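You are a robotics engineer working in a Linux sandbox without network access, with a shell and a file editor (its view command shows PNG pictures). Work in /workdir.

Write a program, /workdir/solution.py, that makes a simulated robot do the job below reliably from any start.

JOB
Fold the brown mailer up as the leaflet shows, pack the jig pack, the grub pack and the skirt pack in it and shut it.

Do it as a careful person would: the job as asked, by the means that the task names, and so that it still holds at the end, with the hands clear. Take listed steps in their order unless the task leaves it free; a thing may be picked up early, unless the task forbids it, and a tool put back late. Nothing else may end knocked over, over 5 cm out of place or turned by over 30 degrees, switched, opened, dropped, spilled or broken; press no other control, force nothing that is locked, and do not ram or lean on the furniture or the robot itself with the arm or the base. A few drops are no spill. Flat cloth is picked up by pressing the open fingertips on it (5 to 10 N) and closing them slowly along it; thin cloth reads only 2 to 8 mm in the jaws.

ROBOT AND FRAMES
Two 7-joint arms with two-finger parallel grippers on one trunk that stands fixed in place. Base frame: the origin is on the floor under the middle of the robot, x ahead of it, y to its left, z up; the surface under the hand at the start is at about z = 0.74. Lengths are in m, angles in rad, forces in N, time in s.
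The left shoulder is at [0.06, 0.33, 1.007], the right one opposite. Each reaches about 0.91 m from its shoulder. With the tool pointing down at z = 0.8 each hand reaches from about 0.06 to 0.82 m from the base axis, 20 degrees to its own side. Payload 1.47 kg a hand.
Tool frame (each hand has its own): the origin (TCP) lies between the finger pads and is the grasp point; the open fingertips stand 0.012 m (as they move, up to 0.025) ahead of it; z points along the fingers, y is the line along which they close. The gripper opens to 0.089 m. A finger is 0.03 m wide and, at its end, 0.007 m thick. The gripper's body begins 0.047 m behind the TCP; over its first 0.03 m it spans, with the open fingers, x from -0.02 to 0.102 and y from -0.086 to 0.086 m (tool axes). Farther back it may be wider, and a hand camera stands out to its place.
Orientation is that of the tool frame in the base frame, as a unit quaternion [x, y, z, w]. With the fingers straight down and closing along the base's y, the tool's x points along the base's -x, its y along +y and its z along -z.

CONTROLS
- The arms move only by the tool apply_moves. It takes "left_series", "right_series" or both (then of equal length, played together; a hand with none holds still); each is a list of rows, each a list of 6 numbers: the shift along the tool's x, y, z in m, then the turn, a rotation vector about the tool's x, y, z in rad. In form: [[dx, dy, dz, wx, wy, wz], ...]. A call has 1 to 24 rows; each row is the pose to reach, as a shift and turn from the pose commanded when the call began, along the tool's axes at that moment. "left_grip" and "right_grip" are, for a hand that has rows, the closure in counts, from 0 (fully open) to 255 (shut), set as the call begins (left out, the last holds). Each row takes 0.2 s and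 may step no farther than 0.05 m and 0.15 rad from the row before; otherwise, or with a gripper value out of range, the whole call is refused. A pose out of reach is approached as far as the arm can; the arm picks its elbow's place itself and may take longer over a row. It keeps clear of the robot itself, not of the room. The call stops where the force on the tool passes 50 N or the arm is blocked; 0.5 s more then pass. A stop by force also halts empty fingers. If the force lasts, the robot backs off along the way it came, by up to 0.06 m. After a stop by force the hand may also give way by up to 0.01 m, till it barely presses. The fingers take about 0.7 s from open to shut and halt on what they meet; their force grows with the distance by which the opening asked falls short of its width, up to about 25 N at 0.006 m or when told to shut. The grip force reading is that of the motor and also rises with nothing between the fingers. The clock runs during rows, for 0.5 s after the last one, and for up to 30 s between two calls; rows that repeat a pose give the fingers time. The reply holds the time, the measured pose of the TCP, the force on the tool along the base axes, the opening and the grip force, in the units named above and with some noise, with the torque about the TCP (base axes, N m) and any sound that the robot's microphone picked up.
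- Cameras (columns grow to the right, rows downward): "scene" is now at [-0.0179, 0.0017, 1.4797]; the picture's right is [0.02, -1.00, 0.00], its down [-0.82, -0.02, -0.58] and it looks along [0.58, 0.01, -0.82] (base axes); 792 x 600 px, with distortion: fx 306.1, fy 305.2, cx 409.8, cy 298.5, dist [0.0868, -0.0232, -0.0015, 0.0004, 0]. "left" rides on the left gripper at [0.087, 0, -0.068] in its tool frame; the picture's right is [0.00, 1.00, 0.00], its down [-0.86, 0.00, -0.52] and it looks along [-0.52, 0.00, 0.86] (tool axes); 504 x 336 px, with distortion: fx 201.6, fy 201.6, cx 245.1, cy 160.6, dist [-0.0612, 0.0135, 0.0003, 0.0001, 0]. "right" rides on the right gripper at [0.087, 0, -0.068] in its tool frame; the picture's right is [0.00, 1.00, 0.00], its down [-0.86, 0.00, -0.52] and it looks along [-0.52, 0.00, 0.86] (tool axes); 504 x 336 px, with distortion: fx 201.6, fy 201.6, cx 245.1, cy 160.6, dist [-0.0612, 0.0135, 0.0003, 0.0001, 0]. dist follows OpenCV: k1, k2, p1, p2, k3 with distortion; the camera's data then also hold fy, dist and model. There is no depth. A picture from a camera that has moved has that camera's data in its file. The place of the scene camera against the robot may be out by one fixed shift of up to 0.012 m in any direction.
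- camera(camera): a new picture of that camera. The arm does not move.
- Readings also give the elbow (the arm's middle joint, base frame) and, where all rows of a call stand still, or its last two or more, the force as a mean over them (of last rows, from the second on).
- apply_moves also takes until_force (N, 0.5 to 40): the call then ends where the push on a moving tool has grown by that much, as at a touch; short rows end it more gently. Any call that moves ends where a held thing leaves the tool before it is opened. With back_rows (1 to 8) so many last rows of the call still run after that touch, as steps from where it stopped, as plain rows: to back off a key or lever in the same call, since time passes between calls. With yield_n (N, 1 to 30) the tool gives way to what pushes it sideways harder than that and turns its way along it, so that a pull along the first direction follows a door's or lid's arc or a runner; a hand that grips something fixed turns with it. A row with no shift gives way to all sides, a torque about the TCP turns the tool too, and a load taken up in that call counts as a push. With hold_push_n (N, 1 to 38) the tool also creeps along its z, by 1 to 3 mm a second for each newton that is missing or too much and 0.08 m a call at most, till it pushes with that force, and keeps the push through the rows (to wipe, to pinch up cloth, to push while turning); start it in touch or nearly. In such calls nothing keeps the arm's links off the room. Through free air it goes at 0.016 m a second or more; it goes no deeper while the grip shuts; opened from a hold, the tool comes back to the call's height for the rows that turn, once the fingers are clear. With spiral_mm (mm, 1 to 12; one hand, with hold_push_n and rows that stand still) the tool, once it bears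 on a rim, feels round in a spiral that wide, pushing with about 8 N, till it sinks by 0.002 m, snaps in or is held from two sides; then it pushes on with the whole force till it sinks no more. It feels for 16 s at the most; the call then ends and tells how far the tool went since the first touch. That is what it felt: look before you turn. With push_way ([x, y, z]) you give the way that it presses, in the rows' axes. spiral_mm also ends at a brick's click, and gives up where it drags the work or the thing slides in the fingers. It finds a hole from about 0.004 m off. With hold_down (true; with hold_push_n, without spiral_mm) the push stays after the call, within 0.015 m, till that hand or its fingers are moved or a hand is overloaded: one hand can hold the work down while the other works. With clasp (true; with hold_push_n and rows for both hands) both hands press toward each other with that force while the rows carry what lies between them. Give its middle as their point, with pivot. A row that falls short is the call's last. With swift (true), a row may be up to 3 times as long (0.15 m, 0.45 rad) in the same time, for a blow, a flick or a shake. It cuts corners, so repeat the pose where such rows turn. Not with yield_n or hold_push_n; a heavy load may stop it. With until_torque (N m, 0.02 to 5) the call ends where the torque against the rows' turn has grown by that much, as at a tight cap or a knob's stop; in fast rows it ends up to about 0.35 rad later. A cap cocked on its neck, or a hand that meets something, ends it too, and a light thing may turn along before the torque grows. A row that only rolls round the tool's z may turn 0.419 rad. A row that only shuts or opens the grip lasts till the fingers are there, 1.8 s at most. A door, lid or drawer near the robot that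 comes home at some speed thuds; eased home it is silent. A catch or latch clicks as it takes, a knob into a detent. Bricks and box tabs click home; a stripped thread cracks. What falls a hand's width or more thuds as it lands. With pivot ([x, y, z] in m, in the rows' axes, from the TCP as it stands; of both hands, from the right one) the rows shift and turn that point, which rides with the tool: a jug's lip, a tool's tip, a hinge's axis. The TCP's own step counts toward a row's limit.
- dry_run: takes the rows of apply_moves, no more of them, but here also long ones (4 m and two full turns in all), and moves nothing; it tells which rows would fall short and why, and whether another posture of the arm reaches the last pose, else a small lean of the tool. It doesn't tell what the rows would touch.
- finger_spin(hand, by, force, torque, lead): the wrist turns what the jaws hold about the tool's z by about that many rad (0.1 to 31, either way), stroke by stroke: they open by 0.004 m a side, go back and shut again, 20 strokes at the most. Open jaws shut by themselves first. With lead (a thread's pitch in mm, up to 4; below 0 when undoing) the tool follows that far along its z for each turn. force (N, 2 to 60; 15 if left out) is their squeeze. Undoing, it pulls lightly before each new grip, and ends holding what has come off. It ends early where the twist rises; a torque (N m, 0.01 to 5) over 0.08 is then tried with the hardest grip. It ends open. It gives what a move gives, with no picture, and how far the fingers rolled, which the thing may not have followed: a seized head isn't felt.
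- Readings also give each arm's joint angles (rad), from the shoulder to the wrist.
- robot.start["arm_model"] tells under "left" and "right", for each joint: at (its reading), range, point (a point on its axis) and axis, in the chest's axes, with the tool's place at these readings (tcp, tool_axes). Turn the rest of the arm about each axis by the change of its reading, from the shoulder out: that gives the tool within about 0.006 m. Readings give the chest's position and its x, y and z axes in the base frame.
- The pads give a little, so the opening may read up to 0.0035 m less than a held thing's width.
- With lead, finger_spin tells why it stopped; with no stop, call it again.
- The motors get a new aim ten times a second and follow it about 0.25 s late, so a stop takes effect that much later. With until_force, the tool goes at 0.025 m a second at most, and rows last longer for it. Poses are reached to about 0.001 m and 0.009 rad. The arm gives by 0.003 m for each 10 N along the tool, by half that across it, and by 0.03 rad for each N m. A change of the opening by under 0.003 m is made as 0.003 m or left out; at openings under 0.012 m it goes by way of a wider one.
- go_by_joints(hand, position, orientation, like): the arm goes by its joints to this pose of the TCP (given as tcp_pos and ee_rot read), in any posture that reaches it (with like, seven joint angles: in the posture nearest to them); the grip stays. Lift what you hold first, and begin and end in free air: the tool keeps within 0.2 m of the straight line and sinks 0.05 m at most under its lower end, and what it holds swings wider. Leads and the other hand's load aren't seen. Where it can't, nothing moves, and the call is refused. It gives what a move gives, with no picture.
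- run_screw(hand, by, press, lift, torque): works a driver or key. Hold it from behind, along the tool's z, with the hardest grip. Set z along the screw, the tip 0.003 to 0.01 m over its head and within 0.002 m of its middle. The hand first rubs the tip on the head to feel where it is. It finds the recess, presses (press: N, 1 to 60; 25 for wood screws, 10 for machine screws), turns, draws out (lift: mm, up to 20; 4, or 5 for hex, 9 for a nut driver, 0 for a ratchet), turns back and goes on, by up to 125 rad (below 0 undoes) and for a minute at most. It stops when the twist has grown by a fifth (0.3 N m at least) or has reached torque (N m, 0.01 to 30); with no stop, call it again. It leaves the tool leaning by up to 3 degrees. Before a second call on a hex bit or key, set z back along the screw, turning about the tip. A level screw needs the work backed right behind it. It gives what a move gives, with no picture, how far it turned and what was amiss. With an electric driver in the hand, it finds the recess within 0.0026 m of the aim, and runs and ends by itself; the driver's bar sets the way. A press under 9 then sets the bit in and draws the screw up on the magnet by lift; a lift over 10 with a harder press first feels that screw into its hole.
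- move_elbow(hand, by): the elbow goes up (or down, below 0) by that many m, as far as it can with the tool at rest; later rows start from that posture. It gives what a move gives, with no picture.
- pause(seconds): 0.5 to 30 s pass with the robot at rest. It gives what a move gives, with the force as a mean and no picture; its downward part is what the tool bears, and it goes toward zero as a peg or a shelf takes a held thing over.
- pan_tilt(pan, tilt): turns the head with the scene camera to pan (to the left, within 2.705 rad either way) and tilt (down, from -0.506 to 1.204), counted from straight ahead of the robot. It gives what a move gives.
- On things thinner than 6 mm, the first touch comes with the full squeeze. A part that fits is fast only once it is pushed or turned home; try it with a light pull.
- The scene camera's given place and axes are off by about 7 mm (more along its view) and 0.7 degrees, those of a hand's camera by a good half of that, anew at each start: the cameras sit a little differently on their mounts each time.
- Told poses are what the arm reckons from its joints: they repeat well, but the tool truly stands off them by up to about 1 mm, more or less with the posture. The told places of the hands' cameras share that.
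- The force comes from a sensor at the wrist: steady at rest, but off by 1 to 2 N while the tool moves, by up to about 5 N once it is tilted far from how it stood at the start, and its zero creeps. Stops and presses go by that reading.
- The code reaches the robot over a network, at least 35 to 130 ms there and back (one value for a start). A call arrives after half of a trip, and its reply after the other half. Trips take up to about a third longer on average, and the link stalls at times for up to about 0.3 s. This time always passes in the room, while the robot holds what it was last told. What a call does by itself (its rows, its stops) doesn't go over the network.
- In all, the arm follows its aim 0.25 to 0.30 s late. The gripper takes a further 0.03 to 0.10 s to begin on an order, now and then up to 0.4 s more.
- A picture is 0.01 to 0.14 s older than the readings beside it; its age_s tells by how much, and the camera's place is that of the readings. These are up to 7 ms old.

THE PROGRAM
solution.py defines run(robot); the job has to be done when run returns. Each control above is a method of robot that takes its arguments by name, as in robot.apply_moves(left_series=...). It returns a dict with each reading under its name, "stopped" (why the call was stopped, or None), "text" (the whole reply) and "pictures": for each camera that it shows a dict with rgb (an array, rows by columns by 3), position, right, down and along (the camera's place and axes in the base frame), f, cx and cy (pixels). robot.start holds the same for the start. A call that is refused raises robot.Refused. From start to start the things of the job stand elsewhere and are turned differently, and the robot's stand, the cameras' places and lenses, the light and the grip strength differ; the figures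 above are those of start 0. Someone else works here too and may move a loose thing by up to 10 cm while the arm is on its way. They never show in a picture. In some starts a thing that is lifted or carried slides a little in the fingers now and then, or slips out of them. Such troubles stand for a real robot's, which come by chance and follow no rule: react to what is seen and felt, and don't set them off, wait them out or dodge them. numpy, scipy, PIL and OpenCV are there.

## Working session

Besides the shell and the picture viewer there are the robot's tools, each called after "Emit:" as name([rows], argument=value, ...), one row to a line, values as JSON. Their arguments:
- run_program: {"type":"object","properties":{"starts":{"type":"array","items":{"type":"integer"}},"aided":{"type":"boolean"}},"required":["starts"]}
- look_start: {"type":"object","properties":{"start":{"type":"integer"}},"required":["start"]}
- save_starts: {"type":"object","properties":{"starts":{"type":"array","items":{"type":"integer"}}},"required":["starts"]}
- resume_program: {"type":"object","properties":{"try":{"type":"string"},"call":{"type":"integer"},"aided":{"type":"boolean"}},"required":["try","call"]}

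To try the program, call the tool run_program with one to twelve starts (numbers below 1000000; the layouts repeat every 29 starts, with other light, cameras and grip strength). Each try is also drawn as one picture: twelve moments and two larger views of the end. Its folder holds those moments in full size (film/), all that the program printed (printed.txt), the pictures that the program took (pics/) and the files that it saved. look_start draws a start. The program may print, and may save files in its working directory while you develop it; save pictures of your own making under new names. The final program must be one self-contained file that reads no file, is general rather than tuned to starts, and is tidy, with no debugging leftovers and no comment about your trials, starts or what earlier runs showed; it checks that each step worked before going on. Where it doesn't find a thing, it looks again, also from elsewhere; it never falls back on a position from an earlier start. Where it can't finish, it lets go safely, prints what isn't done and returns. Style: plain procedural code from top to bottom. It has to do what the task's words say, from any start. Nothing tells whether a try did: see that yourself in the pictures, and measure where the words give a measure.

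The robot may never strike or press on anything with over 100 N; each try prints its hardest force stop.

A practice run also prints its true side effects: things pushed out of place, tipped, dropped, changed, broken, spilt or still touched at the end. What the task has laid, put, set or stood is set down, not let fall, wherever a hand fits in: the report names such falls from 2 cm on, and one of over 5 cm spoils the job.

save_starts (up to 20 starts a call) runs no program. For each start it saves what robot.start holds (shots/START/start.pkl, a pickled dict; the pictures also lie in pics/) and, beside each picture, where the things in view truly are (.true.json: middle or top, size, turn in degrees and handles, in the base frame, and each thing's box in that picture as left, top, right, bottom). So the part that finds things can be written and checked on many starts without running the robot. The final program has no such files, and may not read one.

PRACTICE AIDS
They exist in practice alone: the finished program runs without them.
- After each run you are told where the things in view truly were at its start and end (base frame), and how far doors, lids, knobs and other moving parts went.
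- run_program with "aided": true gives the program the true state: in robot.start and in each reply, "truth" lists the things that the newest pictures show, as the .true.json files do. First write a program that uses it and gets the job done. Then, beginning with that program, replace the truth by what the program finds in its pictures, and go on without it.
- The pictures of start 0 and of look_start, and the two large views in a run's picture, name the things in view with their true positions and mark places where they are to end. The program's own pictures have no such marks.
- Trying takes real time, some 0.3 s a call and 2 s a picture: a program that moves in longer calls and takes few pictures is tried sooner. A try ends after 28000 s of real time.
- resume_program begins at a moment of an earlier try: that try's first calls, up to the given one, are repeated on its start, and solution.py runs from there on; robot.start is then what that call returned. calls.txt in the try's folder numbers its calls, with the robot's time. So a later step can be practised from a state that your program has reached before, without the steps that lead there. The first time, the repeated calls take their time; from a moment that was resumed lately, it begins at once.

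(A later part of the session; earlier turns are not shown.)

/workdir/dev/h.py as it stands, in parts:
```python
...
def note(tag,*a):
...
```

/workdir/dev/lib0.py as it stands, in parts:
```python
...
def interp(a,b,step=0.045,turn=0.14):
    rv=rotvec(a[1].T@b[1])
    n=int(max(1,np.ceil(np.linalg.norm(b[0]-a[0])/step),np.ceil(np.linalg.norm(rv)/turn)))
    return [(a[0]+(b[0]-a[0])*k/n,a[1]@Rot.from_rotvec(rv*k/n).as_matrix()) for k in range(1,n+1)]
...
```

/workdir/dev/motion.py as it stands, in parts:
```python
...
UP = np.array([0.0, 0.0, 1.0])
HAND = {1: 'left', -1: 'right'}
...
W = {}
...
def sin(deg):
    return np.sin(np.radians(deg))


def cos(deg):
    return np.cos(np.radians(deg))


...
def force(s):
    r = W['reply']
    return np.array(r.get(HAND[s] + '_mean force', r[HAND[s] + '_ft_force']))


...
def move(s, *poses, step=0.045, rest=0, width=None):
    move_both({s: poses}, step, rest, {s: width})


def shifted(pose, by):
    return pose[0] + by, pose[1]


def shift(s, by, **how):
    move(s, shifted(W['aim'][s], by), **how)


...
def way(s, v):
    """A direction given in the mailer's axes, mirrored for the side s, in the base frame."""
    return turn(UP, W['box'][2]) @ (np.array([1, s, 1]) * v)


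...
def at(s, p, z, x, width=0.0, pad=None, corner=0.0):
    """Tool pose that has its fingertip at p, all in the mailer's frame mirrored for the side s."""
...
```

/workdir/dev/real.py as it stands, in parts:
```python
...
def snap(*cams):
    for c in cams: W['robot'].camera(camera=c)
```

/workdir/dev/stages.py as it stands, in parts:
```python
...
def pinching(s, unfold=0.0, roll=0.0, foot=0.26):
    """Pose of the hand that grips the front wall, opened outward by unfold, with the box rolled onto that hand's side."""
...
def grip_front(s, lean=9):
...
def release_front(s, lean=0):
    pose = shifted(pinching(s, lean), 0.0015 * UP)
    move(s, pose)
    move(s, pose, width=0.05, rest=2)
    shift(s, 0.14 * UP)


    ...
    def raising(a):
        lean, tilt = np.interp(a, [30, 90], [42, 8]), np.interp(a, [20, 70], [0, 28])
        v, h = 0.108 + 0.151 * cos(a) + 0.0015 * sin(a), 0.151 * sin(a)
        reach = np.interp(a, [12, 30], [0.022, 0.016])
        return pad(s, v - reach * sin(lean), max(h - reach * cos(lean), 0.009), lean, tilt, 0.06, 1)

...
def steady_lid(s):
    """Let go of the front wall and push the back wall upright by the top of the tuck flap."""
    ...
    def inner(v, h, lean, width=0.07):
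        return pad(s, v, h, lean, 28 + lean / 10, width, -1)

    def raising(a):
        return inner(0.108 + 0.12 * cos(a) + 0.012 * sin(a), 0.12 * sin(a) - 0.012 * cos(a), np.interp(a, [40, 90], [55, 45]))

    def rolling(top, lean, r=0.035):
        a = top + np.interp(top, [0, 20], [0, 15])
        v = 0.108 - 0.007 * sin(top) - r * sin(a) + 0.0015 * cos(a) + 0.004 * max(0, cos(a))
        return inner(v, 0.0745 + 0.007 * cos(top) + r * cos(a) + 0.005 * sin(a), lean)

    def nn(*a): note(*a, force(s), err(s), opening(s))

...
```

```bash
cd /workdir; cat dev/stages.py; cat dev/real.py; cat dev/main.py; cat dev/build.sh
```

```text
DOWN = (0, 0, -1)
FRONT_HINGE = np.array([-0.0665, 0, 0.0015])
BACK_HINGE = np.array([0.0665, 0, 0.0015])


def ready(s):
    return np.array([0.42, 0.15 + 0.27 * s, W['table'] + 0.30]), frame(DOWN, (1, 0.5 * s, 0))


def bear_down(hands, push, zero):
    """Lower these hands until each presses on the table with this force."""
    for _ in range(8):
        missing = {s: push * UP - (force(s) - zero[s]) for s in hands}
        note('hold', *[force(s) - zero[s] for s in hands])
        if all(m[2] < 0.2 * push for m in missing.values()):
            return
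        paths = {}
        for s, m in missing.items():
            inward = unit(np.array([0.06, 0.33 * s, 0]) - W['aim'][s][0] * [1, 1, 0])
            ahead = m[2] * (0.0002 * inward - 0.00065 * UP) - 0.0003 * m * [1, 1, 0]
            paths[s] = [shifted(W['aim'][s], ahead * min(1, 0.007 / np.linalg.norm(ahead)))]
        move_both(paths, step=0.004, rest=2)
    raise Setback('the mailer could not be pressed down')


def touching(s, u, v, z, x):
    """Pose in which the shut fingers just touch the flat card."""
    pose = at(s, (u, v, 0.003), z, x)
    return shifted(pose, UP * (0.015 * abs(pose[1][2, 0]) + 0.006 * abs(pose[1][2, 1])))


def press_on(poses, push, height=0.16):
    move_both({s: [shifted(p, height * UP)] for s, p in poses.items()}, widths={s: 0 for s in poses})
    move_both({s: [shifted(p, 0.03 * UP), shifted(p, 0.004 * UP)] for s, p in poses.items()}, rest=2)
    zero = {s: force(s) for s in poses}
    move_both({s: [p, shifted(p, -0.0004 * push * UP)] for s, p in poses.items()}, step=0.003, rest=2)
    bear_down(poses, push, zero)


def hold(s, u, v, z, x, push=14.0):
    W['held'] = touching(s, u, v, z, x)
    press_on({s: W['held']}, push)


def let_go(s, rise=0.16):
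    pose = W['held']
    move(s, pose, shifted(pose, 0.004 * UP), step=0.01)
    move(s, shifted(pose, rise * UP))


def from_shoulder(s, p):
    return np.hypot(p[0] - 0.06, p[1] - 0.33 * s)


def leading(s, goal):
    """1 if this side of the blank has to go toward the front to reach the goal, else -1."""
    start = W['box']
    before, ahead = spot(s, (0, 0.175, 0)), way(s, (1, 0, 0))
    W['box'] = goal
    travel = (spot(s, (0, 0.175, 0)) - before) @ (ahead + way(s, (1, 0, 0)))
    W['box'] = start
    return 1 if travel < 0 else -1


def slide_to(goal):
    """Push the flat blank with a fingertip in a corner between side flap and ear on either side."""
    def fingertip(s, clear=0.0):
        p = np.array([ends[s] * (0.068 + clear), 0.177 + clear, 0])
        tilt = np.interp(from_shoulder(s, spot(s, p)), [0.2, 0.32, 0.6, 0.74], [-20, 0, 0, 26])
        pose = at(s, p, (sin(tilt), 0, -cos(tilt)), (1, 0, 0), corner=-0.015 * ends[s])
        return shifted(pose, UP * 0.03 * max(0, -ends[s] * sin(tilt)))

    start = W['box'].copy()
    ends = {s: leading(s, goal) for s in (1, -1)}
    press_on({s: fingertip(s, 0.009) for s in ends}, 1.5, 0.1)
    sink = {s: (measured(s)[0] - fingertip(s, 0.009)[0] + 0.0008) * UP for s in ends}
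    note('touch', sink)
    move_both({s: [shifted(fingertip(s, 0.009), sink[s])] for s in ends})
    paths = {s: [] for s in ends}
    for k in np.linspace(0, 1, 9):
        W['box'] = start + k * (goal - start)
        for s in ends:
            paths[s].append(shifted(fingertip(s), sink[s]))
    move_both(paths, step=0.012, rest=2)
    note('slid', force(1), force(-1), ends)
    move_both({s: [shifted(fingertip(s, 0.004), 0.004 * UP), shifted(fingertip(s, 0.004), 0.14 * UP)] for s in ends})


def bring_to_edge(front):
    goal = np.array([front + 0.105, 0.19, 0])
    for _ in range(5):
        if np.all(np.abs(W['box'] - goal) < [0.007, 0.02, 4]):
            return
        direct = all(leading(s, goal) == 1 for s in (1, -1))
        slide_to(goal if direct else goal + (0.06, 0, 0))
        sync()
    raise Setback('the blank could not be slid to the table edge')


def overbend(s, push, hinge, zero, corner=0.015, goal=145):
    extra = 0.0
    for _ in range(6):
        p = tip_in_box(s, corner=corner)
        angle = np.degrees(np.arctan2(p[2] - 0.0033, (p[0] - hinge) * np.sign(hinge)))
        felt = np.linalg.norm(force(s) - zero)
        note('overbend', round(angle, 1), force(s) - zero)
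        if angle > goal - 2 or felt > 12:
            break
        extra += min(0.005, 0.0012 * (goal - angle))
        move(s, shifted(push(138), -extra * UP), step=0.003, rest=2)
    wait(4)
    note('held')


def front_wall(s=-1):
    def push(a, r=0.060):
        lean = np.interp(a, [45, 90, 135], [38, 25, 3])
        radial, out = np.array([-cos(a), 0, sin(a)]), np.array([-sin(a), 0, -cos(a)])
        back = np.array([-sin(lean), 0, cos(lean)])
        p = 0.0735 * radial - np.interp(a, [0, 25], [0.024, 0.0735 - r]) * back if a < 90 - lean else r * radial
        return at(s, FRONT_HINGE + p + 0.0015 * out + (0, 0.07, 0), -back + (0, -0.12, 0), (1, 0, 0), corner=0.015)

    hold(-s, 0.016, 0.0, (0, -0.5, -0.87), (1, 0, 0), 15)
    before = at(s, (-0.149, 0.07, -0.02), (0.1, -0.12, -1), (1, 0, 0), corner=0.015)
    move(s, shifted(before, 0.15 * UP), width=0)
    move(s, before, shifted(push(0), way(s, (-0.003, 0, -0.003))), step=0.03, rest=2)
    zero = force(s)
    move(s, shifted(push(12), way(s, (-0.001, 0, 0))), push(25), step=0.008, rest=2)
    note('front 25', force(s) - zero)
    move(s, *[push(a) for a in range(34, 139, 8)], rest=2)
    overbend(s, push, -0.0665, zero)
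    move(s, *[push(a) for a in range(138, 70, -16)], shifted(push(70), 0.1 * UP))
    note('front wall')
    let_go(-s)


def pinching(s, unfold=0.0, roll=0.0, foot=0.26):
    """Pose of the hand that grips the front wall, opened outward by unfold, with the box rolled onto that hand's side."""
    p, R = at(s, (-0.0665, 0.04, 0.044), (0, -sin(38), -cos(38)), (0, -1, 0))
    for point, axis, angle in ((FRONT_HINGE, (0, -s, 0), unfold), ((0, foot, 0), (-s, 0, 0), roll)):
        about, step = spot(s, np.array(point)), turn(way(s, axis), angle)
        p, R = about + step @ (p - about), step @ R
    return p + W.get('sink', 0), R


def grip_front(s, lean=9):
    W['sink'] = np.zeros(3)
    pose = pinching(s, lean)
    move(s, shifted(pose, 0.14 * UP), width=0.05)
    move(s, shifted(pose, 0.05 * UP), pose, rest=2)
    zero = force(s)
    move(s, pose, width=0, rest=3)
    note('gripped', force(s) - zero, opening(s))
    move(s, pinching(s), rest=2)
    bear_down([s], 3.0, {s: zero})
    W['sink'] = W['aim'][s][0] - pinching(s)[0]
    note('upright', W['sink'])


def release_front(s, lean=0):
    pose = shifted(pinching(s, lean), 0.0015 * UP)
    move(s, pose)
    move(s, pose, width=0.05, rest=2)
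    shift(s, 0.14 * UP)


def carry_to(s, goal):
    move(s, shifted(pinching(s), 0.004 * UP))
    start, path = W['box'], []
    for k in np.linspace(0, 1, 7)[1:]:
        W['box'] = start + k * (goal - start)
        path.append(shifted(pinching(s), 0.004 * UP))
    move(s, *path, pinching(s), step=0.02)
    note('carried', force(s))


def behind(a, r, v, gap):
    return BACK_HINGE + turn((0, -1, 0), a) @ (r, v, -gap)


def hook(s, a, out=0.0):
    """Shut fingers under the side edge of the tuck flap, with the back wall raised by a."""
    z = unit((np.interp(a, [15, 60, 105], [-0.05, 0.05, -0.1]), -0.82, -0.57))
    p = behind(a, 0.236, 0.0925 + out, np.interp(a, [20, 70], [0.0, 0.007])) + 0.025 * z
    p[2] = max(p[2], 0.028)
    return at(s, p, z, (0, -1, 0), corner=np.interp(a, [20, 80], [0.015, 0.0]))


def back_wall(s=1):
    def press(a, r=0.06):
        z = (np.interp(a, [105, 135], [-0.5, -0.05]), np.interp(a, [110, 130], [-0.6, -0.2]), -1)
        return at(s, behind(a, r, 0.065, 0.007), z, (0, -1, 0))

    move(s, shifted(hook(s, 5, 0.04), 0.14 * UP), width=0)
    move(s, hook(s, 5, 0.04))
    move(-s, pinching(-s, roll=12), step=0.012, rest=2)
    note('tilted', force(-s), zs())
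    move(s, hook(s, 5), hook(s, 11), rest=2)
    note('under', force(s))
    move(-s, pinching(-s), step=0.008, rest=2)
    note('level', force(s), force(-s))
    release_front(-s)
    note('released', force(s))
    hold(-s, 0.0, 0.05, (0.15, -0.5, -0.85), (0, 1, 0), 15)
    note('holding', force(s))
    for a in (35, 50, 65, 80, 95):
        move(s, hook(s, a - 8), hook(s, a), rest=2)
        note('back up', a, force(s), force(-s))
    move(s, *[hook(s, a) for a in range(87, 30, -9)])
    note('back released')
    let_go(-s)
    sync()
    hold(-s, 0.0, 0.235, (0, -0.4, -0.92), (0, 1, 0))
    zero = force(s)
    move(s, *[hook(s, a) for a in range(45, 106, 10)])
    note('back 105')
    move(s, press(110, 0.23), press(112, 0.15), press(117, 0.12), press(123, 0.09), press(129), press(135), press(138), step=0.02, rest=2)
    overbend(s, press, 0.0665, zero, 0.0)
    move(s, press(135), press(120), press(105), shifted(press(105), way(s, (0.06, 0.02, 0.0))), shifted(press(105), way(s, (0.08, 0.16, 0.05))), step=0.02)
    note('back wall')
    let_go(-s)


def ears(s, peak=162):
    z, x = (0, -0.8, -0.6), (1, 0, 0)

    def finger(end, a, clear=0.0):
        """Fingertip against the outside of the ear at this end, when that is folded in by a."""
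        along, normal = np.array([-end * sin(a), cos(a), 0]), np.array([end * cos(a), sin(a), 0])
        corner = (0.069 * end, 0.105, 0.024) + 0.046 * along + (0.0015 + 0.005 * sin(a) + clear) * normal
        return at(s, corner + (0.015 * end * np.clip(cos(a) * 3, -1, 1), 0, 0), z, x)

    out = way(s, (0, 0.06, 0.02))
    move(s, shifted(finger(1, 0, 0.02), out + way(s, (0, 0.03, 0.1))), width=0)
    for end in (1, -1):
        start = finger(end, 0, 0.02)
        move(s, shifted(start, out), start, *[finger(end, a) for a in np.linspace(0, peak, 12)], rest=8)
        note('ear in', force(s))
        move(s, *[finger(end, a) for a in (145, 125, 105, 85, 65)], shifted(finger(end, 65), out + way(s, (0, 0.02, 0))))
        note('ear')


def pad(s, v, h, lean, tilt, width, finger):
    """Tip of the outer (1) or inner (-1) finger at v, h; leaning outward and tilted to the front."""
    x = np.array([cos(tilt), 0, sin(tilt)])
    z = np.array([sin(tilt) * cos(lean), -sin(lean), -cos(tilt) * cos(lean)])
    return at(s, (-0.003 - 0.016 * sin(lean), v, h), z, x, width, (0, finger, 0))


def side_up(s, foot):
    def raising(a):
        lean, tilt = np.interp(a, [30, 90], [42, 8]), np.interp(a, [20, 70], [0, 28])
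        v, h = 0.108 + 0.151 * cos(a) + 0.0015 * sin(a), 0.151 * sin(a)
        reach = np.interp(a, [12, 30], [0.022, 0.016])
        return pad(s, v - reach * sin(lean), max(h - reach * cos(lean), 0.009), lean, tilt, 0.06, 1)

    first = shifted(raising(8), way(s, (0, 0.075, 0)))
    move(s, shifted(first, 0.12 * UP), width=0.06)
    move(-s, pinching(-s, 0, 7, foot), step=0.01)
    note('rolled', force(-s))
    move(s, shifted(raising(8), way(s, (0, 0.03, 0.06))), shifted(raising(8), way(s, (0, 0.03, 0))), raising(8), raising(14), rest=2)
    note('under', force(s))
    move(-s, pinching(-s), step=0.005, rest=2)
    note('level', force(s), force(-s))
    move(s, *[raising(a) for a in np.linspace(14, 90, 11)], rest=2)
    note('wall up', force(s))
    move(s, *[raising(a) for a in (80, 70, 60, 50)], shifted(raising(50), way(s, (0, 0.02, 0.04))))
    note('wall free', force(s))


def steady_lid(s):
    """Let go of the front wall and push the back wall upright by the top of the tuck flap."""
    def finger(u, v, h):
        return at(s, (u, v, h), (0.35, 0, -0.94), (1, 0, 0))

    release_front(s, 0)
    move(s, finger(0.0, 0.19, 0.26), finger(0.18, 0.18, 0.25), finger(0.18, 0.05, 0.24), width=0)
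    move(s, finger(0.087, 0.05, 0.243), step=0.02, rest=2)


def side_roll(s, skip=False):
    def inner(v, h, lean, width=0.07):
        return pad(s, v, h, lean, 28 + lean / 10, width, -1)

    def raising(a):
        return inner(0.108 + 0.12 * cos(a) + 0.012 * sin(a), 0.12 * sin(a) - 0.012 * cos(a), np.interp(a, [40, 90], [55, 45]))

    def rolling(top, lean, r=0.035):
        a = top + np.interp(top, [0, 20], [0, 15])
        v = 0.108 - 0.007 * sin(top) - r * sin(a) + 0.0015 * cos(a) + 0.004 * max(0, cos(a))
        return inner(v, 0.0745 + 0.007 * cos(top) + r * cos(a) + 0.005 * sin(a), lean)

    def nn(*a): note(*a, force(s), err(s), opening(s))

    if not skip:
        move(s, shifted(raising(36), way(s, (0, 0.035, 0.06))), width=0.07)
        move(s, shifted(raising(36), way(s, (0, 0.035, 0))), *[raising(a) for a in np.linspace(36, 90, 7)], rest=2)
    nn('wall up')
    move(s, rolling(0, 45), rolling(20, 58), rolling(40, 50), rolling(56, 42), step=0.008, rest=2)
    nn('half')
    steady_lid(-s)
    nn('steadied')
    for top, lean in ((75, 30), (90, 22)):
        move(s, rolling(top, lean), step=0.008, rest=2)
        nn('roll', top)
    for a, lean in ((30, 12), (45, 4), (60, 0), (75, 0), (90, 0)):
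        r = 0.036
        v, h = 0.101 - r * cos(a) - 0.0015 * sin(a), 0.0745 - r * sin(a) + 0.005 * cos(a)
        w = (0.1105 - v) / cos(lean) + np.interp(a, [50, 78, 90], [0.004, 0.0, -0.004])
        move(s, inner(v + 0.002 * (a == 90), h, lean, w), width=w, step=0.006, rest=2)
        nn('down', a)
    move(s, W['aim'][s], width=0, rest=2)
    nn('squeezed')
    for k in range(2):
        shift(s, -0.004 * UP, step=0.004, rest=2)
        nn('pull')
    move(s, measured(s), rest=2)
    move(s, W['aim'][s], width=0.03, rest=2)
    nn('opened')
    shift(s, 0.1 * UP + way(s, (-0.04, 0, 0)))
    shift(-s, way(-s, (0.03, 0.1, 0.04)))
    note('side')

np.set_printoptions(precision=4,suppress=True,linewidth=220)
import time
LOG=open('log.txt','w'); T0=time.time()
def say(*a):
    LOG.write(' '.join(str(x) for x in a)+'\n'); LOG.flush()
QUIET={'hold'}
STATE=open('state.txt','w')
def plain(x):
    if isinstance(x,np.ndarray): return ('ARR',x.tolist())
    if isinstance(x,dict): return {k:plain(v) for k,v in x.items()}
    if isinstance(x,(list,tuple)): return type(x)(plain(v) for v in x)
    return x.item() if isinstance(x,np.generic) else x
def arrays(x):
    if isinstance(x,tuple) and len(x)==2 and isinstance(x[0],str) and x[0]=='ARR': return np.array(x[1])
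    if isinstance(x,dict): return {k:arrays(v) for k,v in x.items()}
    if isinstance(x,(list,tuple)): return type(x)(arrays(v) for v in x)
    return x
def resume(robot):
    W.update(arrays(RESUME[1])); W.update(robot=Count(robot),arms=MODEL,reply=robot.start); W['robot'].n=RESUME[0]; note('resumed')
LAST={}
def short(n): return ''.join(w[0] for w in n.split()).upper() if n not in('lid',) else 'lid'
def truth(): return {x['name'].replace('brown mailer ',''):x for x in W['reply'].get('truth',[])}
def note(tag,*a):
    if tag in QUIET: return
    ch=[]
    for n,x in truth().items():
        if 'now' in x and abs(x['now']-LAST.get(n,0))>0.9: ch.append('%s=%.0f'%(short(n),x['now'])); LAST[n]=x['now']
        if n=='brown mailer' or n.endswith('pack'):
            pose=(round(x['centre'][0],3),round(x['centre'][1],3),round(x['centre'][2],3),round(x['yaw']+90,1),x['tilt'])
            if pose!=LAST.get(n): ch.append(n[:4]+str(pose)); LAST[n]=pose
    STATE.write('%d %r\n'%(W['robot'].n,plain({k:v for k,v in W.items() if k not in('robot','reply','arms')}))); STATE.flush()
    extra=[(k,v) for k,v in W['reply'].items() if 'sound' in k or 'micro' in k or 'heard' in k]
    say('%5.1f'%W['reply']['time_s'],'#%d'%W['robot'].n,tag,*[np.round(x,1) if isinstance(x,np.ndarray) and np.abs(x).max()>0.3 else x for x in a],' '.join(ch),*extra)
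def sync():
    b=truth()['brown mailer']; W['box']=np.array([b['centre'][0],b['centre'][1],b['yaw']+90])
class Count:
    def __init__(s,r): s.r=r; s.n=0; s.start=r.start; s.Refused=r.Refused; s.keys=set()
    def __getattr__(s,k):
        def f(**kw):
            s.n+=1; r=getattr(s.r,k)(**kw)
            for key,v in r.items():
                if key.split('_',1)[-1] not in('tcp_pos','ee_rot','ft_force','ft_torque','width','grasp_force','joint angles','elbow','mean force') and key not in('taken','text','pictures','truth','stopped','time_s','chest position','chest axes','head pan, tilt') and 'joints allow' not in key and k!='dry_run': say('   NOTE #%d'%s.n,key,':',str(v)[:200])
            return r
        return f
def begin(robot,fresh=True):
    W.update(robot=Count(robot),arms=robot.start.get('arm_model') or MODEL,chest=np.array([0,0,1.007]),table=0.74,reply=robot.start)
    if 'left_tcp_pos' not in robot.start: wait(0.5)
    W['aim']={s:measured(s) for s in(1,-1)}
    if fresh:
        for s in(1,-1): swing(s,ready(s))
        W['robot'].camera(camera='scene'); wait(0.5); say(len(truth()),[short(n) for n in truth()])
    sync(); note('begin')
def home():
    move_both({s:[ready(s)] for s in(1,-1)}); note('home'); sync()
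def run(robot):
    try: main(robot)
    except Setback as e: note('SETBACK',e,force(1),force(-1))
    say('real %.0f s'%(time.time()-T0))
MODEL={'left': {'at': [1.32121, -0.36774, -0.78714, 2.13454, -0.26861, 1.2816, -2.49792], 'range': [[-3.05433, 3.05433], [-2.02458, 2.05949], [-3.05433, 3.05433], [-0.05236, 3.15905], [-3.05433, 3.05433], [-1.65806, 3.10669], [-3.05433, 3.05433]], 'point': [[0.06, 0.33, 0.0], [0.06, 0.33, 0.0], [0.034, 0.4321, 0.2734], [0.0786, 0.4077, 0.2867], [0.37, 0.2135, 0.2611], [0.37, 0.2135, 0.2611], [0.4307, 0.1676, 0.1642]], 'axis': [[0.0, 0.0, -1.0], [0.969, 0.247, 0.0], [0.0888, -0.3484, -0.9331], [0.5207, 0.8149, -0.2547], [-0.7652, 0.5778, 0.2841], [0.6025, 0.7981, -0.0001], [-0.0008, 0.0008, 1.0]], 'slides': [False, False, False, False, False, False, False], 'tcp': [0.4308, 0.1675, 0.0144], 'tool_axes': [[-1.0, 0.003, -0.0008], [0.003, 1.0, -0.0008], [0.0008, -0.0008, -1.0]]}, 'right': {'at': [0.64455, -0.18378, -0.39078, 2.09527, -0.07435, 1.21772, -2.85588], 'range': [[-3.05433, 3.05433], [-2.02458, 2.05949], [-3.05433, 3.05433], [-0.05236, 3.15905], [-3.05433, 3.05433], [-1.65806, 3.10669], [-3.05433, 3.05433]], 'point': [[0.06, -0.33, 0.0], [0.06, -0.33, 0.0], [0.0172, -0.3622, 0.2881], [0.0674, -0.3495, 0.2969], [0.403, -0.257, 0.251], [0.403, -0.257, 0.251], [0.4759, -0.2356, 0.1539]], 'axis': [[0.0, 0.0, 1.0], [-0.6008, 0.7994, 0.0], [-0.1461, -0.1098, 0.9832], [-0.2561, 0.9641, 0.0696], [0.9003, 0.2641, -0.346], [-0.2816, 0.9595, -0.0001], [-0.0001, -0.0002, -1.0]], 'slides': [False, False, False, False, False, False, False], 'tcp': [0.4759, -0.2356, 0.0041], 'tool_axes': [[-1.0, 0.0002, 0.0001], [0.0002, 1.0, -0.0001], [-0.0001, -0.0002, -1.0]]}}
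def front_guess():
    c=W['robot'].camera(camera='scene')['pictures']['scene']
    xs=np.arange(0.17,0.5,0.002); best=[]
    for y in np.arange(-0.35,0.6,0.05):
        d=np.c_[xs,0*xs+y,0*xs+0.74]-c['position']; z=d@c['along']; a,b=d@c['right']/z,d@c['down']/z; r2=a*a+b*b; g=1+c['dist'][0]*r2+c['dist'][1]*r2*r2
        px=c['rgb'][(c['cy']+c['fy']*b*g).astype(int),(c['cx']+c['f']*a*g).astype(int)].astype(float)
        k=(px[:,1]>1.15*px[:,0])&(px[:,1]>50); best.append(xs[np.argmax(k)])
    wait(0.5); say('front',np.median(best)); return 0.24+0.05*round((np.median(best)-0.24)/0.05)
def zs(): return {short(n):round(x['centre'][2]-0.7415,3) for n,x in truth().items() if 'now' in x}
def fresh(robot):
    W.update(robot=Count(robot),arms=robot.start.get('arm_model') or MODEL,chest=np.array([0,0,1.007]),table=0.74,reply=robot.start)
    W['aim']={s:measured(s) for s in(1,-1)}
    for s in(1,-1): swing(s,(np.array([0.40,0.15+0.4*s,1.1]),ready(s)[1]))
    W['front']=front_guess(); sync(); note('begin')
def err(s):
    p,R=measured(s); p0,R0=W['aim'][s]
    return 'err mm %s deg %.1f'%(np.round((p-p0)*1000,1),np.degrees(np.linalg.norm(rotvec(R@R0.T))))
def snap(*cams):
    for c in cams: W['robot'].camera(camera=c)
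def main(robot):
    resume(robot); side_roll(-1,True); snap('right','left'); home(); snap('scene'); wait(0.5); note('end')
#!/bin/bash
# build.sh [run call]
cd /workdir/dev; (cat motion.py; echo; echo; [ -f vision.py ] && cat vision.py; echo; echo; cat stages.py real.py main.py
if [ -n "$1" ]; then echo "RESUME=($2,$(grep "^$2 " ../runs/$1/state.txt | tail -1 | cut -d' ' -f2-))"; fi) > ../solution.py; python -m py_compile ../solution.py
```

View /tmp/s.png

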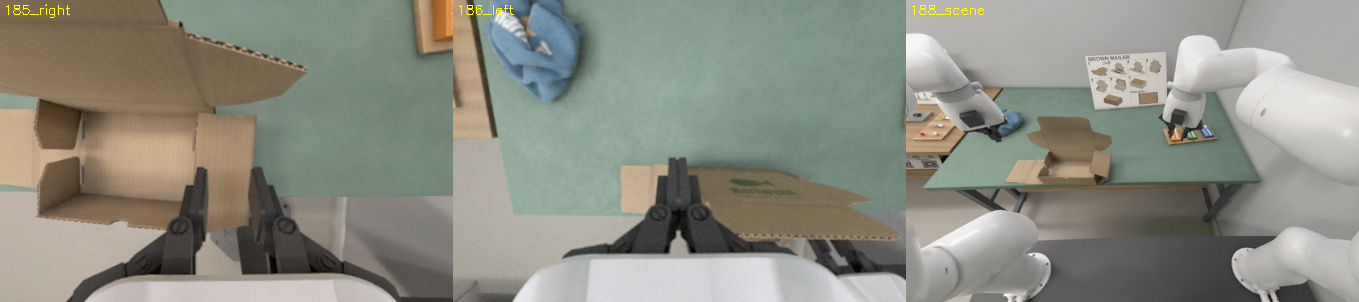

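```bash
cd /workdir; python - <<'E'
s=open('dev/stages.py').read()
i=s.index("    if not skip:")
s=s[:i]+'''    if not skip:
        move(s, shifted(raising(36), way(s, (0, 0.035, 0.06))), width=0.07)
        move(s, shifted(raising(36), way(s, (0, 0.035, 0))), *[raising(a) for a in np.linspace(36, 90, 7)], rest=2)
    nn('wall up')
    move(-s, pinching(-s, 12), step=0.006)
    nn('leaned')
    move(s, rolling(0, 45), rolling(20, 58), rolling(40, 50), rolling(56, 42), step=0.008, rest=2)
    nn('half')
    for top, lean in ((75, 30), (90, 22)):
        move(s, rolling(top, lean), step=0.008, rest=2)
        nn('roll', top)
    for a, lean, r in ((30, 12, 0.036), (45, 4, 0.038), (60, 0, 0.042), (75, 0, 0.046)):
        v, h = 0.101 - r * cos(a) - 0.0015 * sin(a), 0.0775 - r * sin(a) + 0.005 * cos(a)
        w = (0.1105 - v) / cos(lean) + np.interp(a, [50, 78, 90], [0.004, 0.0, -0.004])
        move(s, inner(v, h, lean, w), width=w, step=0.006, rest=2)
        nn('down', a)
    flat = at(s, (0.005, 0.1045, 0.032), (sin(28), 0, -cos(28)), (cos(28), 0, sin(28)))
    move(s, flat, width=0.0105, step=0.004, rest=3)
    nn('flat')
    steady_lid(-s)
    nn('steadied')
    for k in range(7):
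        shift(s, -0.004 * UP, step=0.004, rest=2)
        nn('press')
        if force(s)[2] > 26: break
    snap(HAND[s])
    move(s, flat, step=0.004, rest=2)
    nn('unloaded')
    move(s, W['aim'][s], width=0.03, rest=2)
    nn('opened')
    shift(s, 0.1 * UP + way(s, (-0.04, 0, 0)))
    shift(-s, way(-s, (0.03, 0.1, 0.04)))
    note('side')
'''
open('dev/stages.py','w').write(s)
E
dev/build.sh 031_start9 127
```

```text
(no output)
```

Emit:
resume_program(try="031_start9", call=127, aided=true)

```text
start 9: the program ran to its end; ended at 298 s after 31 calls; force stops 0; side effects: none; picture: runs/038_start9/film.png
truly, at the start (base frame, m): brown mailer middle [0.573, 0.24, 0.741], turned -78.0 degrees; jig pack middle [0.682, -0.175, 0.76], turned -175.0 degrees; brown mailer inside top [0.577, 0.241, 0.743], turned -78.0 degrees; grub pack middle [0.694, -0.254, 0.76], turned -172.0 degrees; skirt pack middle [0.705, -0.334, 0.76], turned -168.0 degrees; brown mailer front wall middle [0.472, 0.219, 0.741], turned to 0.0 degrees (shut 90.0, open 0.0); brown mailer left front ear middle [0.446, 0.352, 0.741], turned to -0.0 degrees (shut 90.0, open 0.0); brown mailer right front ear middle [0.501, 0.087, 0.741], turned to -0.0 degrees (shut 90.0, open 0.0); brown mailer left outer wall middle [0.543, 0.382, 0.741], turned to 0.0 degrees (shut 90.0, open 0.0); brown mailer right outer wall middle [0.602, 0.098, 0.741], turned to 0.0 degrees (shut 90.0, open 0.0); brown mailer left wall top middle [0.535, 0.421, 0.741], turned to 0.0 degrees (shut 90.0, open 0.0); brown mailer back wall middle [0.674, 0.261, 0.741], turned to -0.0 degrees (shut 90.0, open 0.0); brown mailer right wall top middle [0.61, 0.059, 0.741], turned to 0.0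 degrees (shut 90.0, open 0.0); brown mailer left inner wall middle [0.527, 0.46, 0.741], turned to 0.0 degrees (shut 90.0, open 0.0); brown mailer left back ear middle [0.645, 0.393, 0.741], turned to 0.0 degrees (shut 90.0, open 0.0); brown mailer right inner wall middle [0.618, 0.021, 0.741], turned to 0.0 degrees (shut 90.0, open 0.0)
truly, at the end (base frame, m): brown mailer middle [0.464, 0.263, 0.741], turned -91.0 degrees; jig pack middle [0.682, -0.175, 0.76], turned -175.0 degrees; brown mailer inside top [0.468, 0.263, 0.743], turned -91.0 degrees; grub pack middle [0.694, -0.254, 0.76], turned -172.0 degrees; skirt pack middle [0.705, -0.334, 0.76], turned -168.0 degrees; brown mailer left lid wing middle [0.539, 0.386, 0.88], turned to 1.1 degrees (shut 90.0, open 0.0); brown mailer tuck flap middle [0.539, 0.262, 0.977], turned to 1.4 degrees (shut 90.0, open 0.0); brown mailer lid middle [0.537, 0.262, 0.879], turned to 1.1 degrees (shut 90.0, open 0.0); brown mailer left front ear middle [0.426, 0.368, 0.78], turned to 91.0 degrees (shut 90.0, open 0.0); brown mailer left back ear middle [0.505, 0.37, 0.778], turned to 84.0 degrees (shut 90.0, open 0.0); brown mailer left outer wall middle [0.467, 0.408, 0.742], turned to 0.4 degrees (shut 90.0, open 0.0); brown mailer left wall top middle [0.468, 0.448, 0.742], turned to 0.9 degrees (shut 90.0, open 0.0); brown mailer front wall middle [0.393, 0.265, 0.778], turned to 83.6 degrees (shut 90.0, open 0.0); brown mailer left inner wall middle [0.469, 0.487, 0.744], turned to 1.0 degrees (shut 90.0, open 0.0); brown mailer right lid wing middle [0.535, 0.137, 0.88], turned to -1.2 degrees (shut 90.0, open 0.0); brown mailer back wall middle [0.532, 0.262, 0.778], turned to 86.9 degrees (shut 90.0, open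 0.0)
truly, parts that move: brown mailer front wall turns from 90 (shut) to 0 (open) degrees: 0 at the start, 0 to 90 on the way, 83.6 at the end; brown mailer left front ear turns from 90 (shut) to 0 (open) degrees: -0 at the start, -0 to 91.7 on the way, 91 at the end; brown mailer right front ear turns from 90 (shut) to 0 (open) degrees: -0 at the start, -0 to 109.8 on the way, 88.1 at the end; brown mailer left outer wall turns from 90 (shut) to 0 (open) degrees: 0 at the start, 0 to 0.4 on the way, 0.4 at the end; brown mailer right outer wall turns from 90 (shut) to 0 (open) degrees: 0 at the start, 0 to 93.8 on the way, 52 at the end; brown mailer left wall top turns from 90 (shut) to 0 (open) degrees: 0 at the start, 0 to 0.9 on the way, 0.9 at the end; brown mailer back wall turns from 90 (shut) to 0 (open) degrees: -0 at the start, -0 to 90.2 on the way, 86.9 at the end; brown mailer right wall top turns from 90 (shut) to 0 (open) degrees: 0 at the start, 0 to 68.9 on the way, 37.6 at the end
```

```bash
cd /workdir; cat runs/038*/log.txt
```

```text
249.6 #127 resumed brow(0.499, 0.25, 0.742, 0.0, 0) jig (0.682, -0.175, 0.76, -85.0, 0) RIW=4 FW=90 LFE=92 RWT=4 RLW=1 ROW=87 LBE=85 RFE=91 RBE=89 BW=78
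249.6 #127 wall up [-0.4 -0.9  0.5] err mm [-0.1  0.5  0.1] deg 0.2 0.0698 
250.8 #128 leaned [-0.5 -0.7  0.7] err mm [-0.2  0.1 -0.2] deg 0.3 0.0698 FW=78
254.8 #129 half [ 0.2 -2.6  1.6] err mm [-0.   0.   0.2] deg 0.3 0.0706 brow(0.499, 0.25, 0.741, 0.0, 0) RWT=56 RIW=11 ROW=94 RFE=110 RBE=108
256.2 #130 roll 75 [-1.  -2.   3.9] err mm [-0.5  0.4  1.8] deg 0.4 0.071 brow(0.499, 0.251, 0.741, 0.0, 0) RIW=33 RFE=107 RBE=105
257.4 #131 roll 90 [-1.5 -1.3  6.4] err mm [-0.9  2.1  4.5] deg 0.8 0.0718 RWT=43 RIW=64 ROW=93 RFE=103 RBE=101
258.8 #132 down 30 [-0.7  0.2  1.5] err mm [0.1 0.6 0.6] deg 0.2 0.0468 brow(0.499, 0.25, 0.741, 0.0, 0) RWT=42 RIW=80 ROW=88 RFE=90 RBE=89
260.0 #133 down 45 [-1.3  1.4  4.1] err mm [-0.8  1.1  1.9] deg 0.3 0.0425 RWT=40 RIW=92
261.4 #134 down 60 [-4.9 -0.7 14.2] err mm [-0.1  2.4  8.3] deg 0.7 0.0363 brow(0.499, 0.249, 0.741, 0.0, 0) RWT=37 RIW=102 ROW=89
263.4 #135 down 75 [-6.4 -0.9 22.1] err mm [ 0.2  4.3 14.7] deg 0.8 0.0328 brow(0.499, 0.25, 0.741, 0.0, 0) RWT=35 RIW=110 BW=79
265.2 #136 flat [-13.9   0.6  25. ] err mm [-5.1  8.9 15.7] deg 1.3 0.0304 brow(0.5, 0.25, 0.741, 1.0, 0) RWT=37 RIW=111 FW=79
277.2 #141 steadied [-0.6 -0.1  3.2] err mm [-0.1  0.6  0.4] deg 0.4 0.0113 brow(0.503, 0.251, 0.742, 2.0, 0) RIW=120 ROW=90 RWT=58 RBE=90 TF=3 FW=83 BW=83 lid=12 LLW=1
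278.6 #142 press [-0.7 -0.2  4.4] err mm [-0.1 -0.1  2. ] deg 0.3 0.0113 brow(0.503, 0.25, 0.741, 2.0, 0)
280.0 #143 press [-0.5 -1.   4.7] err mm [ 0.  -0.5  1.6] deg 0.3 0.0113 brow(0.502, 0.25, 0.741, 2.0, 0) RWT=59
281.4 #144 press [-2.2 -2.2  8.5] err mm [ 0.1 -0.4  4.1] deg 0.4 0.0113 lid=11
282.8 #145 press [-4.4 -4.2 14.4] err mm [ 0.2 -0.3  7.6] deg 0.3 0.0109 RIW=118 RWT=61 TF=2 BW=89 lid=3
284.2 #146 press [-5.3 -5.  18.6] err mm [ 0.7  0.5 11. ] deg 0.3 0.0113 brow(0.502, 0.251, 0.741, 3.0, 0) RIW=114 RWT=64
285.6 #147 press [-6.  -5.6 24.2] err mm [ 0.8  0.8 14.5] deg 0.3 0.0117 RIW=110 RWT=69
287.0 #148 press [-8.1 -7.5 29.5] err mm [ 1.   1.  18.3] deg 0.6 0.0117 
290.2 #150 unloaded [-0.5 -0.  -0.4] err mm [-0.2 -0.  -0.4] deg 0.2 0.0105 brow(0.507, 0.25, 0.747, 0.0, 2) RIW=116 RWT=63
291.6 #151 opened [-0.3 -0.1 -0.2] err mm [-0.1 -0.2  0.4] deg 0.2 0.0308 brow(0.504, 0.241, 0.743, 2.0, 1) RIW=104 ROW=89 RWT=54 BW=90 lid=2
294.2 #153 side brow(0.464, 0.263, 0.741, -1.0, 0) RIW=72 RLW=-1 RWT=38 RFE=88 ROW=52 RBE=88 lid=1 BW=87
296.4 #156 home LIW=1
297.6 #158 end grub(0.694, -0.254, 0.76, -82.0, 0) skir(0.705, -0.334, 0.76, -78.0, 0)
real 138 s
```

```bash
cd /workdir; python - <<'E'
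s=open('dev/stages.py').read()
i=s.index("    if not skip:")
s=s[:i]+'''    if not skip:
        move(s, shifted(raising(36), way(s, (0, 0.035, 0.06))), width=0.07)
        move(s, shifted(raising(36), way(s, (0, 0.035, 0))), *[raising(a) for a in np.linspace(36, 90, 7)], rest=2)
    nn('wall up')
    steady_lid(-s)
    nn('steadied')
    shift(-s, way(-s, (0.03, 0.1, 0.04)))
    move(-s, shifted(pinching(-s), 0.25 * UP))
    nn('left lid')
    grip_front(-s, 4)
    move(s, rolling(0, 45), rolling(20, 58), rolling(40, 50), rolling(56, 42), step=0.008, rest=2)
    nn('half')
    for top, lean in ((75, 30), (90, 22)):
        move(s, rolling(top, lean), step=0.008, rest=2)
        nn('roll', top)
    for a, lean, r in ((30, 12, 0.036), (45, 4, 0.038), (60, 0, 0.042), (68, 0, 0.052)):
        v, h = 0.101 - (r + 0.007) * cos(a) - 0.0015 * sin(a), 0.0745 - r * sin(a) + 0.005 * cos(a)
        w = (0.1105 - v) / cos(lean) + 0.002
        move(s, inner(v, h, lean, w), width=w, step=0.006, rest=2)
        nn('down', a)
    flat = at(s, (0.005, 0.1045, 0.027), (sin(28), 0, -cos(28)), (cos(28), 0, sin(28)))
    move(s, flat, width=0.0, step=0.004, rest=3)
    nn('flat')
    for k in range(2):
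        shift(s, 0.002 * UP, step=0.004, rest=2)
        nn('rise')
    move(s, flat, step=0.004, rest=2)
    for k in range(7):
        shift(s, -0.004 * UP, step=0.004, rest=2)
        nn('press')
        if force(s)[2] > 26: break
    snap(HAND[s])
    move(s, flat, step=0.004, rest=2)
    nn('unloaded')
    move(s, W['aim'][s], width=0.03, rest=2)
    nn('opened')
    shift(s, 0.1 * UP + way(s, (-0.04, 0, 0)))
    release_front(-s)
    note('side')
'''
open('dev/stages.py','w').write(s)
E
dev/build.sh 031_start9 127
```

```text
(no output)
```

Emit:
resume_program(try="031_start9", call=127, aided=true)

```text
start 9: the program ran to its end; ended at 315 s after 42 calls; force stops 0; side effects: none; picture: runs/039_start9/film.png
truly, at the start (base frame, m): brown mailer middle [0.573, 0.24, 0.741], turned -78.0 degrees; jig pack middle [0.682, -0.175, 0.76], turned -175.0 degrees; brown mailer inside top [0.577, 0.241, 0.743], turned -78.0 degrees; grub pack middle [0.694, -0.254, 0.76], turned -172.0 degrees; skirt pack middle [0.705, -0.334, 0.76], turned -168.0 degrees; brown mailer front wall middle [0.472, 0.219, 0.741], turned to 0.0 degrees (shut 90.0, open 0.0); brown mailer left front ear middle [0.446, 0.352, 0.741], turned to -0.0 degrees (shut 90.0, open 0.0); brown mailer right front ear middle [0.501, 0.087, 0.741], turned to -0.0 degrees (shut 90.0, open 0.0); brown mailer left outer wall middle [0.543, 0.382, 0.741], turned to 0.0 degrees (shut 90.0, open 0.0); brown mailer right outer wall middle [0.602, 0.098, 0.741], turned to 0.0 degrees (shut 90.0, open 0.0); brown mailer left wall top middle [0.535, 0.421, 0.741], turned to 0.0 degrees (shut 90.0, open 0.0); brown mailer back wall middle [0.674, 0.261, 0.741], turned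 to -0.0 degrees (shut 90.0, open 0.0); brown mailer right wall top middle [0.61, 0.059, 0.741], turned to 0.0 degrees (shut 90.0, open 0.0); brown mailer left inner wall middle [0.527, 0.46, 0.741], turned to 0.0 degrees (shut 90.0, open 0.0); brown mailer left back ear middle [0.645, 0.393, 0.741], turned to 0.0 degrees (shut 90.0, open 0.0); brown mailer right inner wall middle [0.618, 0.021, 0.741], turned to 0.0 degrees (shut 90.0, open 0.0)
truly, at the end (base frame, m): brown mailer middle [0.498, 0.334, 0.741], turned -90.0 degrees; jig pack middle [0.682, -0.175, 0.76], turned -175.0 degrees; brown mailer inside top [0.502, 0.334, 0.743], turned -90.0 degrees; grub pack middle [0.694, -0.254, 0.76], turned -172.0 degrees; skirt pack middle [0.705, -0.334, 0.76], turned -168.0 degrees; brown mailer tuck flap middle [0.598, 0.334, 0.975], turned to -0.3 degrees (shut 90.0, open 0.0); brown mailer left lid wing middle [0.584, 0.459, 0.879], turned to 1.1 degrees (shut 90.0, open 0.0); brown mailer lid middle [0.585, 0.334, 0.878], turned to 0.7 degrees (shut 90.0, open 0.0); brown mailer left front ear middle [0.459, 0.439, 0.779], turned to 91.4 degrees (shut 90.0, open 0.0); brown mailer front wall middle [0.429, 0.335, 0.778], turned to 85.8 degrees (shut 90.0, open 0.0); brown mailer left back ear middle [0.54, 0.442, 0.781], turned to 84.2 degrees (shut 90.0, open 0.0); brown mailer right lid wing middle [0.584, 0.21, 0.879], turned to 0.9 degrees (shut 90.0, open 0.0); brown mailer back wall middle [0.57, 0.334, 0.778], turned to 81.3 degrees (shut 90.0, open 0.0); brown mailer left outer wall middle [0.498, 0.479, 0.742], turned to 0.0 degrees (shut 90.0, open 0.0); brown mailer left wall top middle [0.498, 0.519, 0.742], turned to 0.7 degrees (shut 90.0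, open 0.0); brown mailer right front ear middle [0.459, 0.23, 0.779], turned to 90.3 degrees (shut 90.0, open 0.0)
truly, parts that move: brown mailer front wall turns from 90 (shut) to 0 (open) degrees: 0 at the start, 0 to 92 on the way, 85.8 at the end; brown mailer left front ear turns from 90 (shut) to 0 (open) degrees: -0 at the start, -0 to 91.7 on the way, 91.4 at the end; brown mailer right front ear turns from 90 (shut) to 0 (open) degrees: -0 at the start, -0 to 90.6 on the way, 90.3 at the end; brown mailer left outer wall turns from 90 (shut) to 0 (open) degrees: 0 at the start, 0 to 0.4 on the way, 0 at the end; brown mailer right outer wall turns from 90 (shut) to 0 (open) degrees: 0 at the start, -0.2 to 86.9 on the way, 17.7 at the end; brown mailer left wall top turns from 90 (shut) to 0 (open) degrees: 0 at the start, 0 to 0.7 on the way, 0.7 at the end; brown mailer back wall turns from 90 (shut) to 0 (open) degrees: -0 at the start, -0 to 91.9 on the way, 81.3 at the end; brown mailer right wall top turns from 90 (shut) to 0 (open) degrees: 0 at the start, 0 to 21.1 on the way, 8 at the end
```

```bash
cd /workdir; cat runs/039*/log.txt
```

```text
249.6 #127 resumed brow(0.499, 0.25, 0.742, 0.0, 0) jig (0.682, -0.175, 0.76, -85.0, 0) RIW=4 FW=90 LFE=92 RWT=4 RLW=1 ROW=87 LBE=85 RFE=91 RBE=89 BW=78
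249.6 #127 wall up [-0.4 -0.9  0.5] err mm [-0.1  0.5  0.1] deg 0.2 0.0698 
261.7 #132 steadied [-0.6  0.3  0.4] err mm [ 0.   0.1 -0.3] deg 0.2 0.0706 brow(0.509, 0.328, 0.741, -4.0, 0) RIW=1 RWT=1 lid=2 ROW=43 LLW=1 BW=92 FW=86
265.9 #134 left lid [-0.6  0.2  0.1] err mm [ 0.   0.2 -0.3] deg 0.2 0.0706 BW=88
270.7 #137 gripped [-0.  -0.1  0.7] 0.0027 brow(0.499, 0.334, 0.742, 0.0, 0) ROW=42 RBE=88 BW=85
273.1 #139 upright [-0.0005  0.     -0.0016] brow(0.499, 0.334, 0.741, 0.0, 0) FW=90 BW=84
277.1 #140 half [ 0.2 -0.4 -0.4] err mm [ 0.3 -0.4 -0.7] deg 0.1 0.0706 
278.5 #141 roll 75 [ 2.1 -4.8  3.9] err mm [ 2.6 -2.3  3.4] deg 0.4 0.0698 brow(0.5, 0.336, 0.742, -1.0, 1) RIW=8 RWT=8 ROW=38
279.7 #142 roll 90 [ 2.4 -3.9  3.2] err mm [ 3.  -1.3  4.1] deg 0.2 0.0706 brow(0.5, 0.336, 0.743, -1.0, 1) RIW=21 FW=91 RWT=18 ROW=28
281.3 #143 down 30 [ 2.2 -2.1  3.1] err mm [ 2.7 -1.3  3. ] deg 0.3 0.0511 brow(0.5, 0.335, 0.744, -1.0, 2) RIW=39 RWT=21 ROW=24
282.5 #144 down 45 [ 2.  -1.9  2.6] err mm [ 1.6 -0.8  2.3] deg 0.3 0.0445 RIW=50 ROW=20
283.9 #145 down 60 [ 1.7 -1.6  2.2] err mm [ 0.8 -0.5  1.3] deg 0.2 0.0371 brow(0.499, 0.335, 0.744, -1.0, 2) RIW=60 ROW=13
285.5 #146 down 68 [ 1.  -1.6  2. ] err mm [-0.   0.1  0.3] deg 0.4 0.0339 RIW=69 RWT=19 ROW=4
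287.5 #147 flat [-3.3  1.6  1.8] err mm [-2.2  2.3  0.1] deg 0.4 0.0031 brow(0.5, 0.336, 0.743, 1.0, 2) RWT=18
288.7 #148 rise [-2.7  2.   1.1] err mm [-2.4  2.4  0.2] deg 0.4 0.0031 brow(0.5, 0.336, 0.744, 1.0, 2) RIW=68 RWT=17 ROW=4
289.9 #149 rise [-2.9  1.7  0.8] err mm [-2.3  2.5 -0.2] deg 0.4 0.0031 RIW=67 ROW=6
292.7 #151 press [-2.8  1.4  1.9] err mm [-1.9  1.9  0.1] deg 0.4 0.0031 brow(0.5, 0.336, 0.743, 1.0, 2) RIW=73 ROW=0
294.1 #152 press [-3.7  0.4  5.8] err mm [-1.7  1.7  3.4] deg 0.8 0.0031 brow(0.5, 0.336, 0.743, 1.0, 1) RIW=75 RWT=15
295.5 #153 press [-4.9 -1.1 10.3] err mm [-1.2  1.4  6.4] deg 1.2 0.0031 RIW=79 FW=90 RWT=10
296.9 #154 press [-4.9 -2.1 14.5] err mm [-1.   1.6  9.2] deg 1.5 0.0031 brow(0.5, 0.336, 0.742, 1.0, 1) RIW=83 RWT=6
298.3 #155 press [-6.5 -4.  19.6] err mm [-0.6  2.  12.5] deg 1.7 0.0031 brow(0.5, 0.336, 0.742, 1.0, 0) RIW=87 RWT=2
299.7 #156 press [-9.4 -6.3 25.6] err mm [-0.5  2.1 16.3] deg 1.7 0.0031 RIW=89 RWT=1
301.1 #157 press [-12.2  -8.8  32.2] err mm [-0.4  2.3 20.2] deg 1.7 0.0031 brow(0.499, 0.336, 0.742, 1.0, 0)
303.8 #159 unloaded [-3.3  1.6  1. ] err mm [-2.   1.4 -0.2] deg 0.5 0.0031 brow(0.5, 0.335, 0.743, 1.0, 1) RIW=76 RWT=10 ROW=4
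305.4 #160 opened [-2.3 -0.2  1.1] err mm [-0.8 -0.2  0.1] deg 0.3 0.03 brow(0.5, 0.335, 0.742, 1.0, 0) RIW=72 BW=82 lid=1
310.4 #164 side brow(0.498, 0.334, 0.741, 0.0, 0) RIW=50 RWT=8 ROW=18 FW=86
314.1 #167 home 
315.2 #169 end grub(0.694, -0.254, 0.76, -82.0, 0) skir(0.705, -0.334, 0.76, -78.0, 0)
real 128 s
```

```bash
cd /workdir; python - <<'E'
s=open('dev/stages.py').read()
i=s.index("    steady_lid(-s)\n    nn('steadied')"); j=s.index("    for top, lean in ((75, 30), (90, 22))")
s=s[:i]+'''    move(s, rolling(0, 45), rolling(20, 58), rolling(40, 50), rolling(56, 42), step=0.008, rest=2)
    nn('half')
    steady_lid(-s)
    nn('steadied')
'''+s[j:]
s=s.replace("    release_front(-s)\n    note('side')","    shift(-s, way(-s, (0.03, 0.1, 0.04)))\n    note('side')")
open('dev/stages.py','w').write(s)
E
dev/build.sh 031_start9 127
```

```text
(no output)
```

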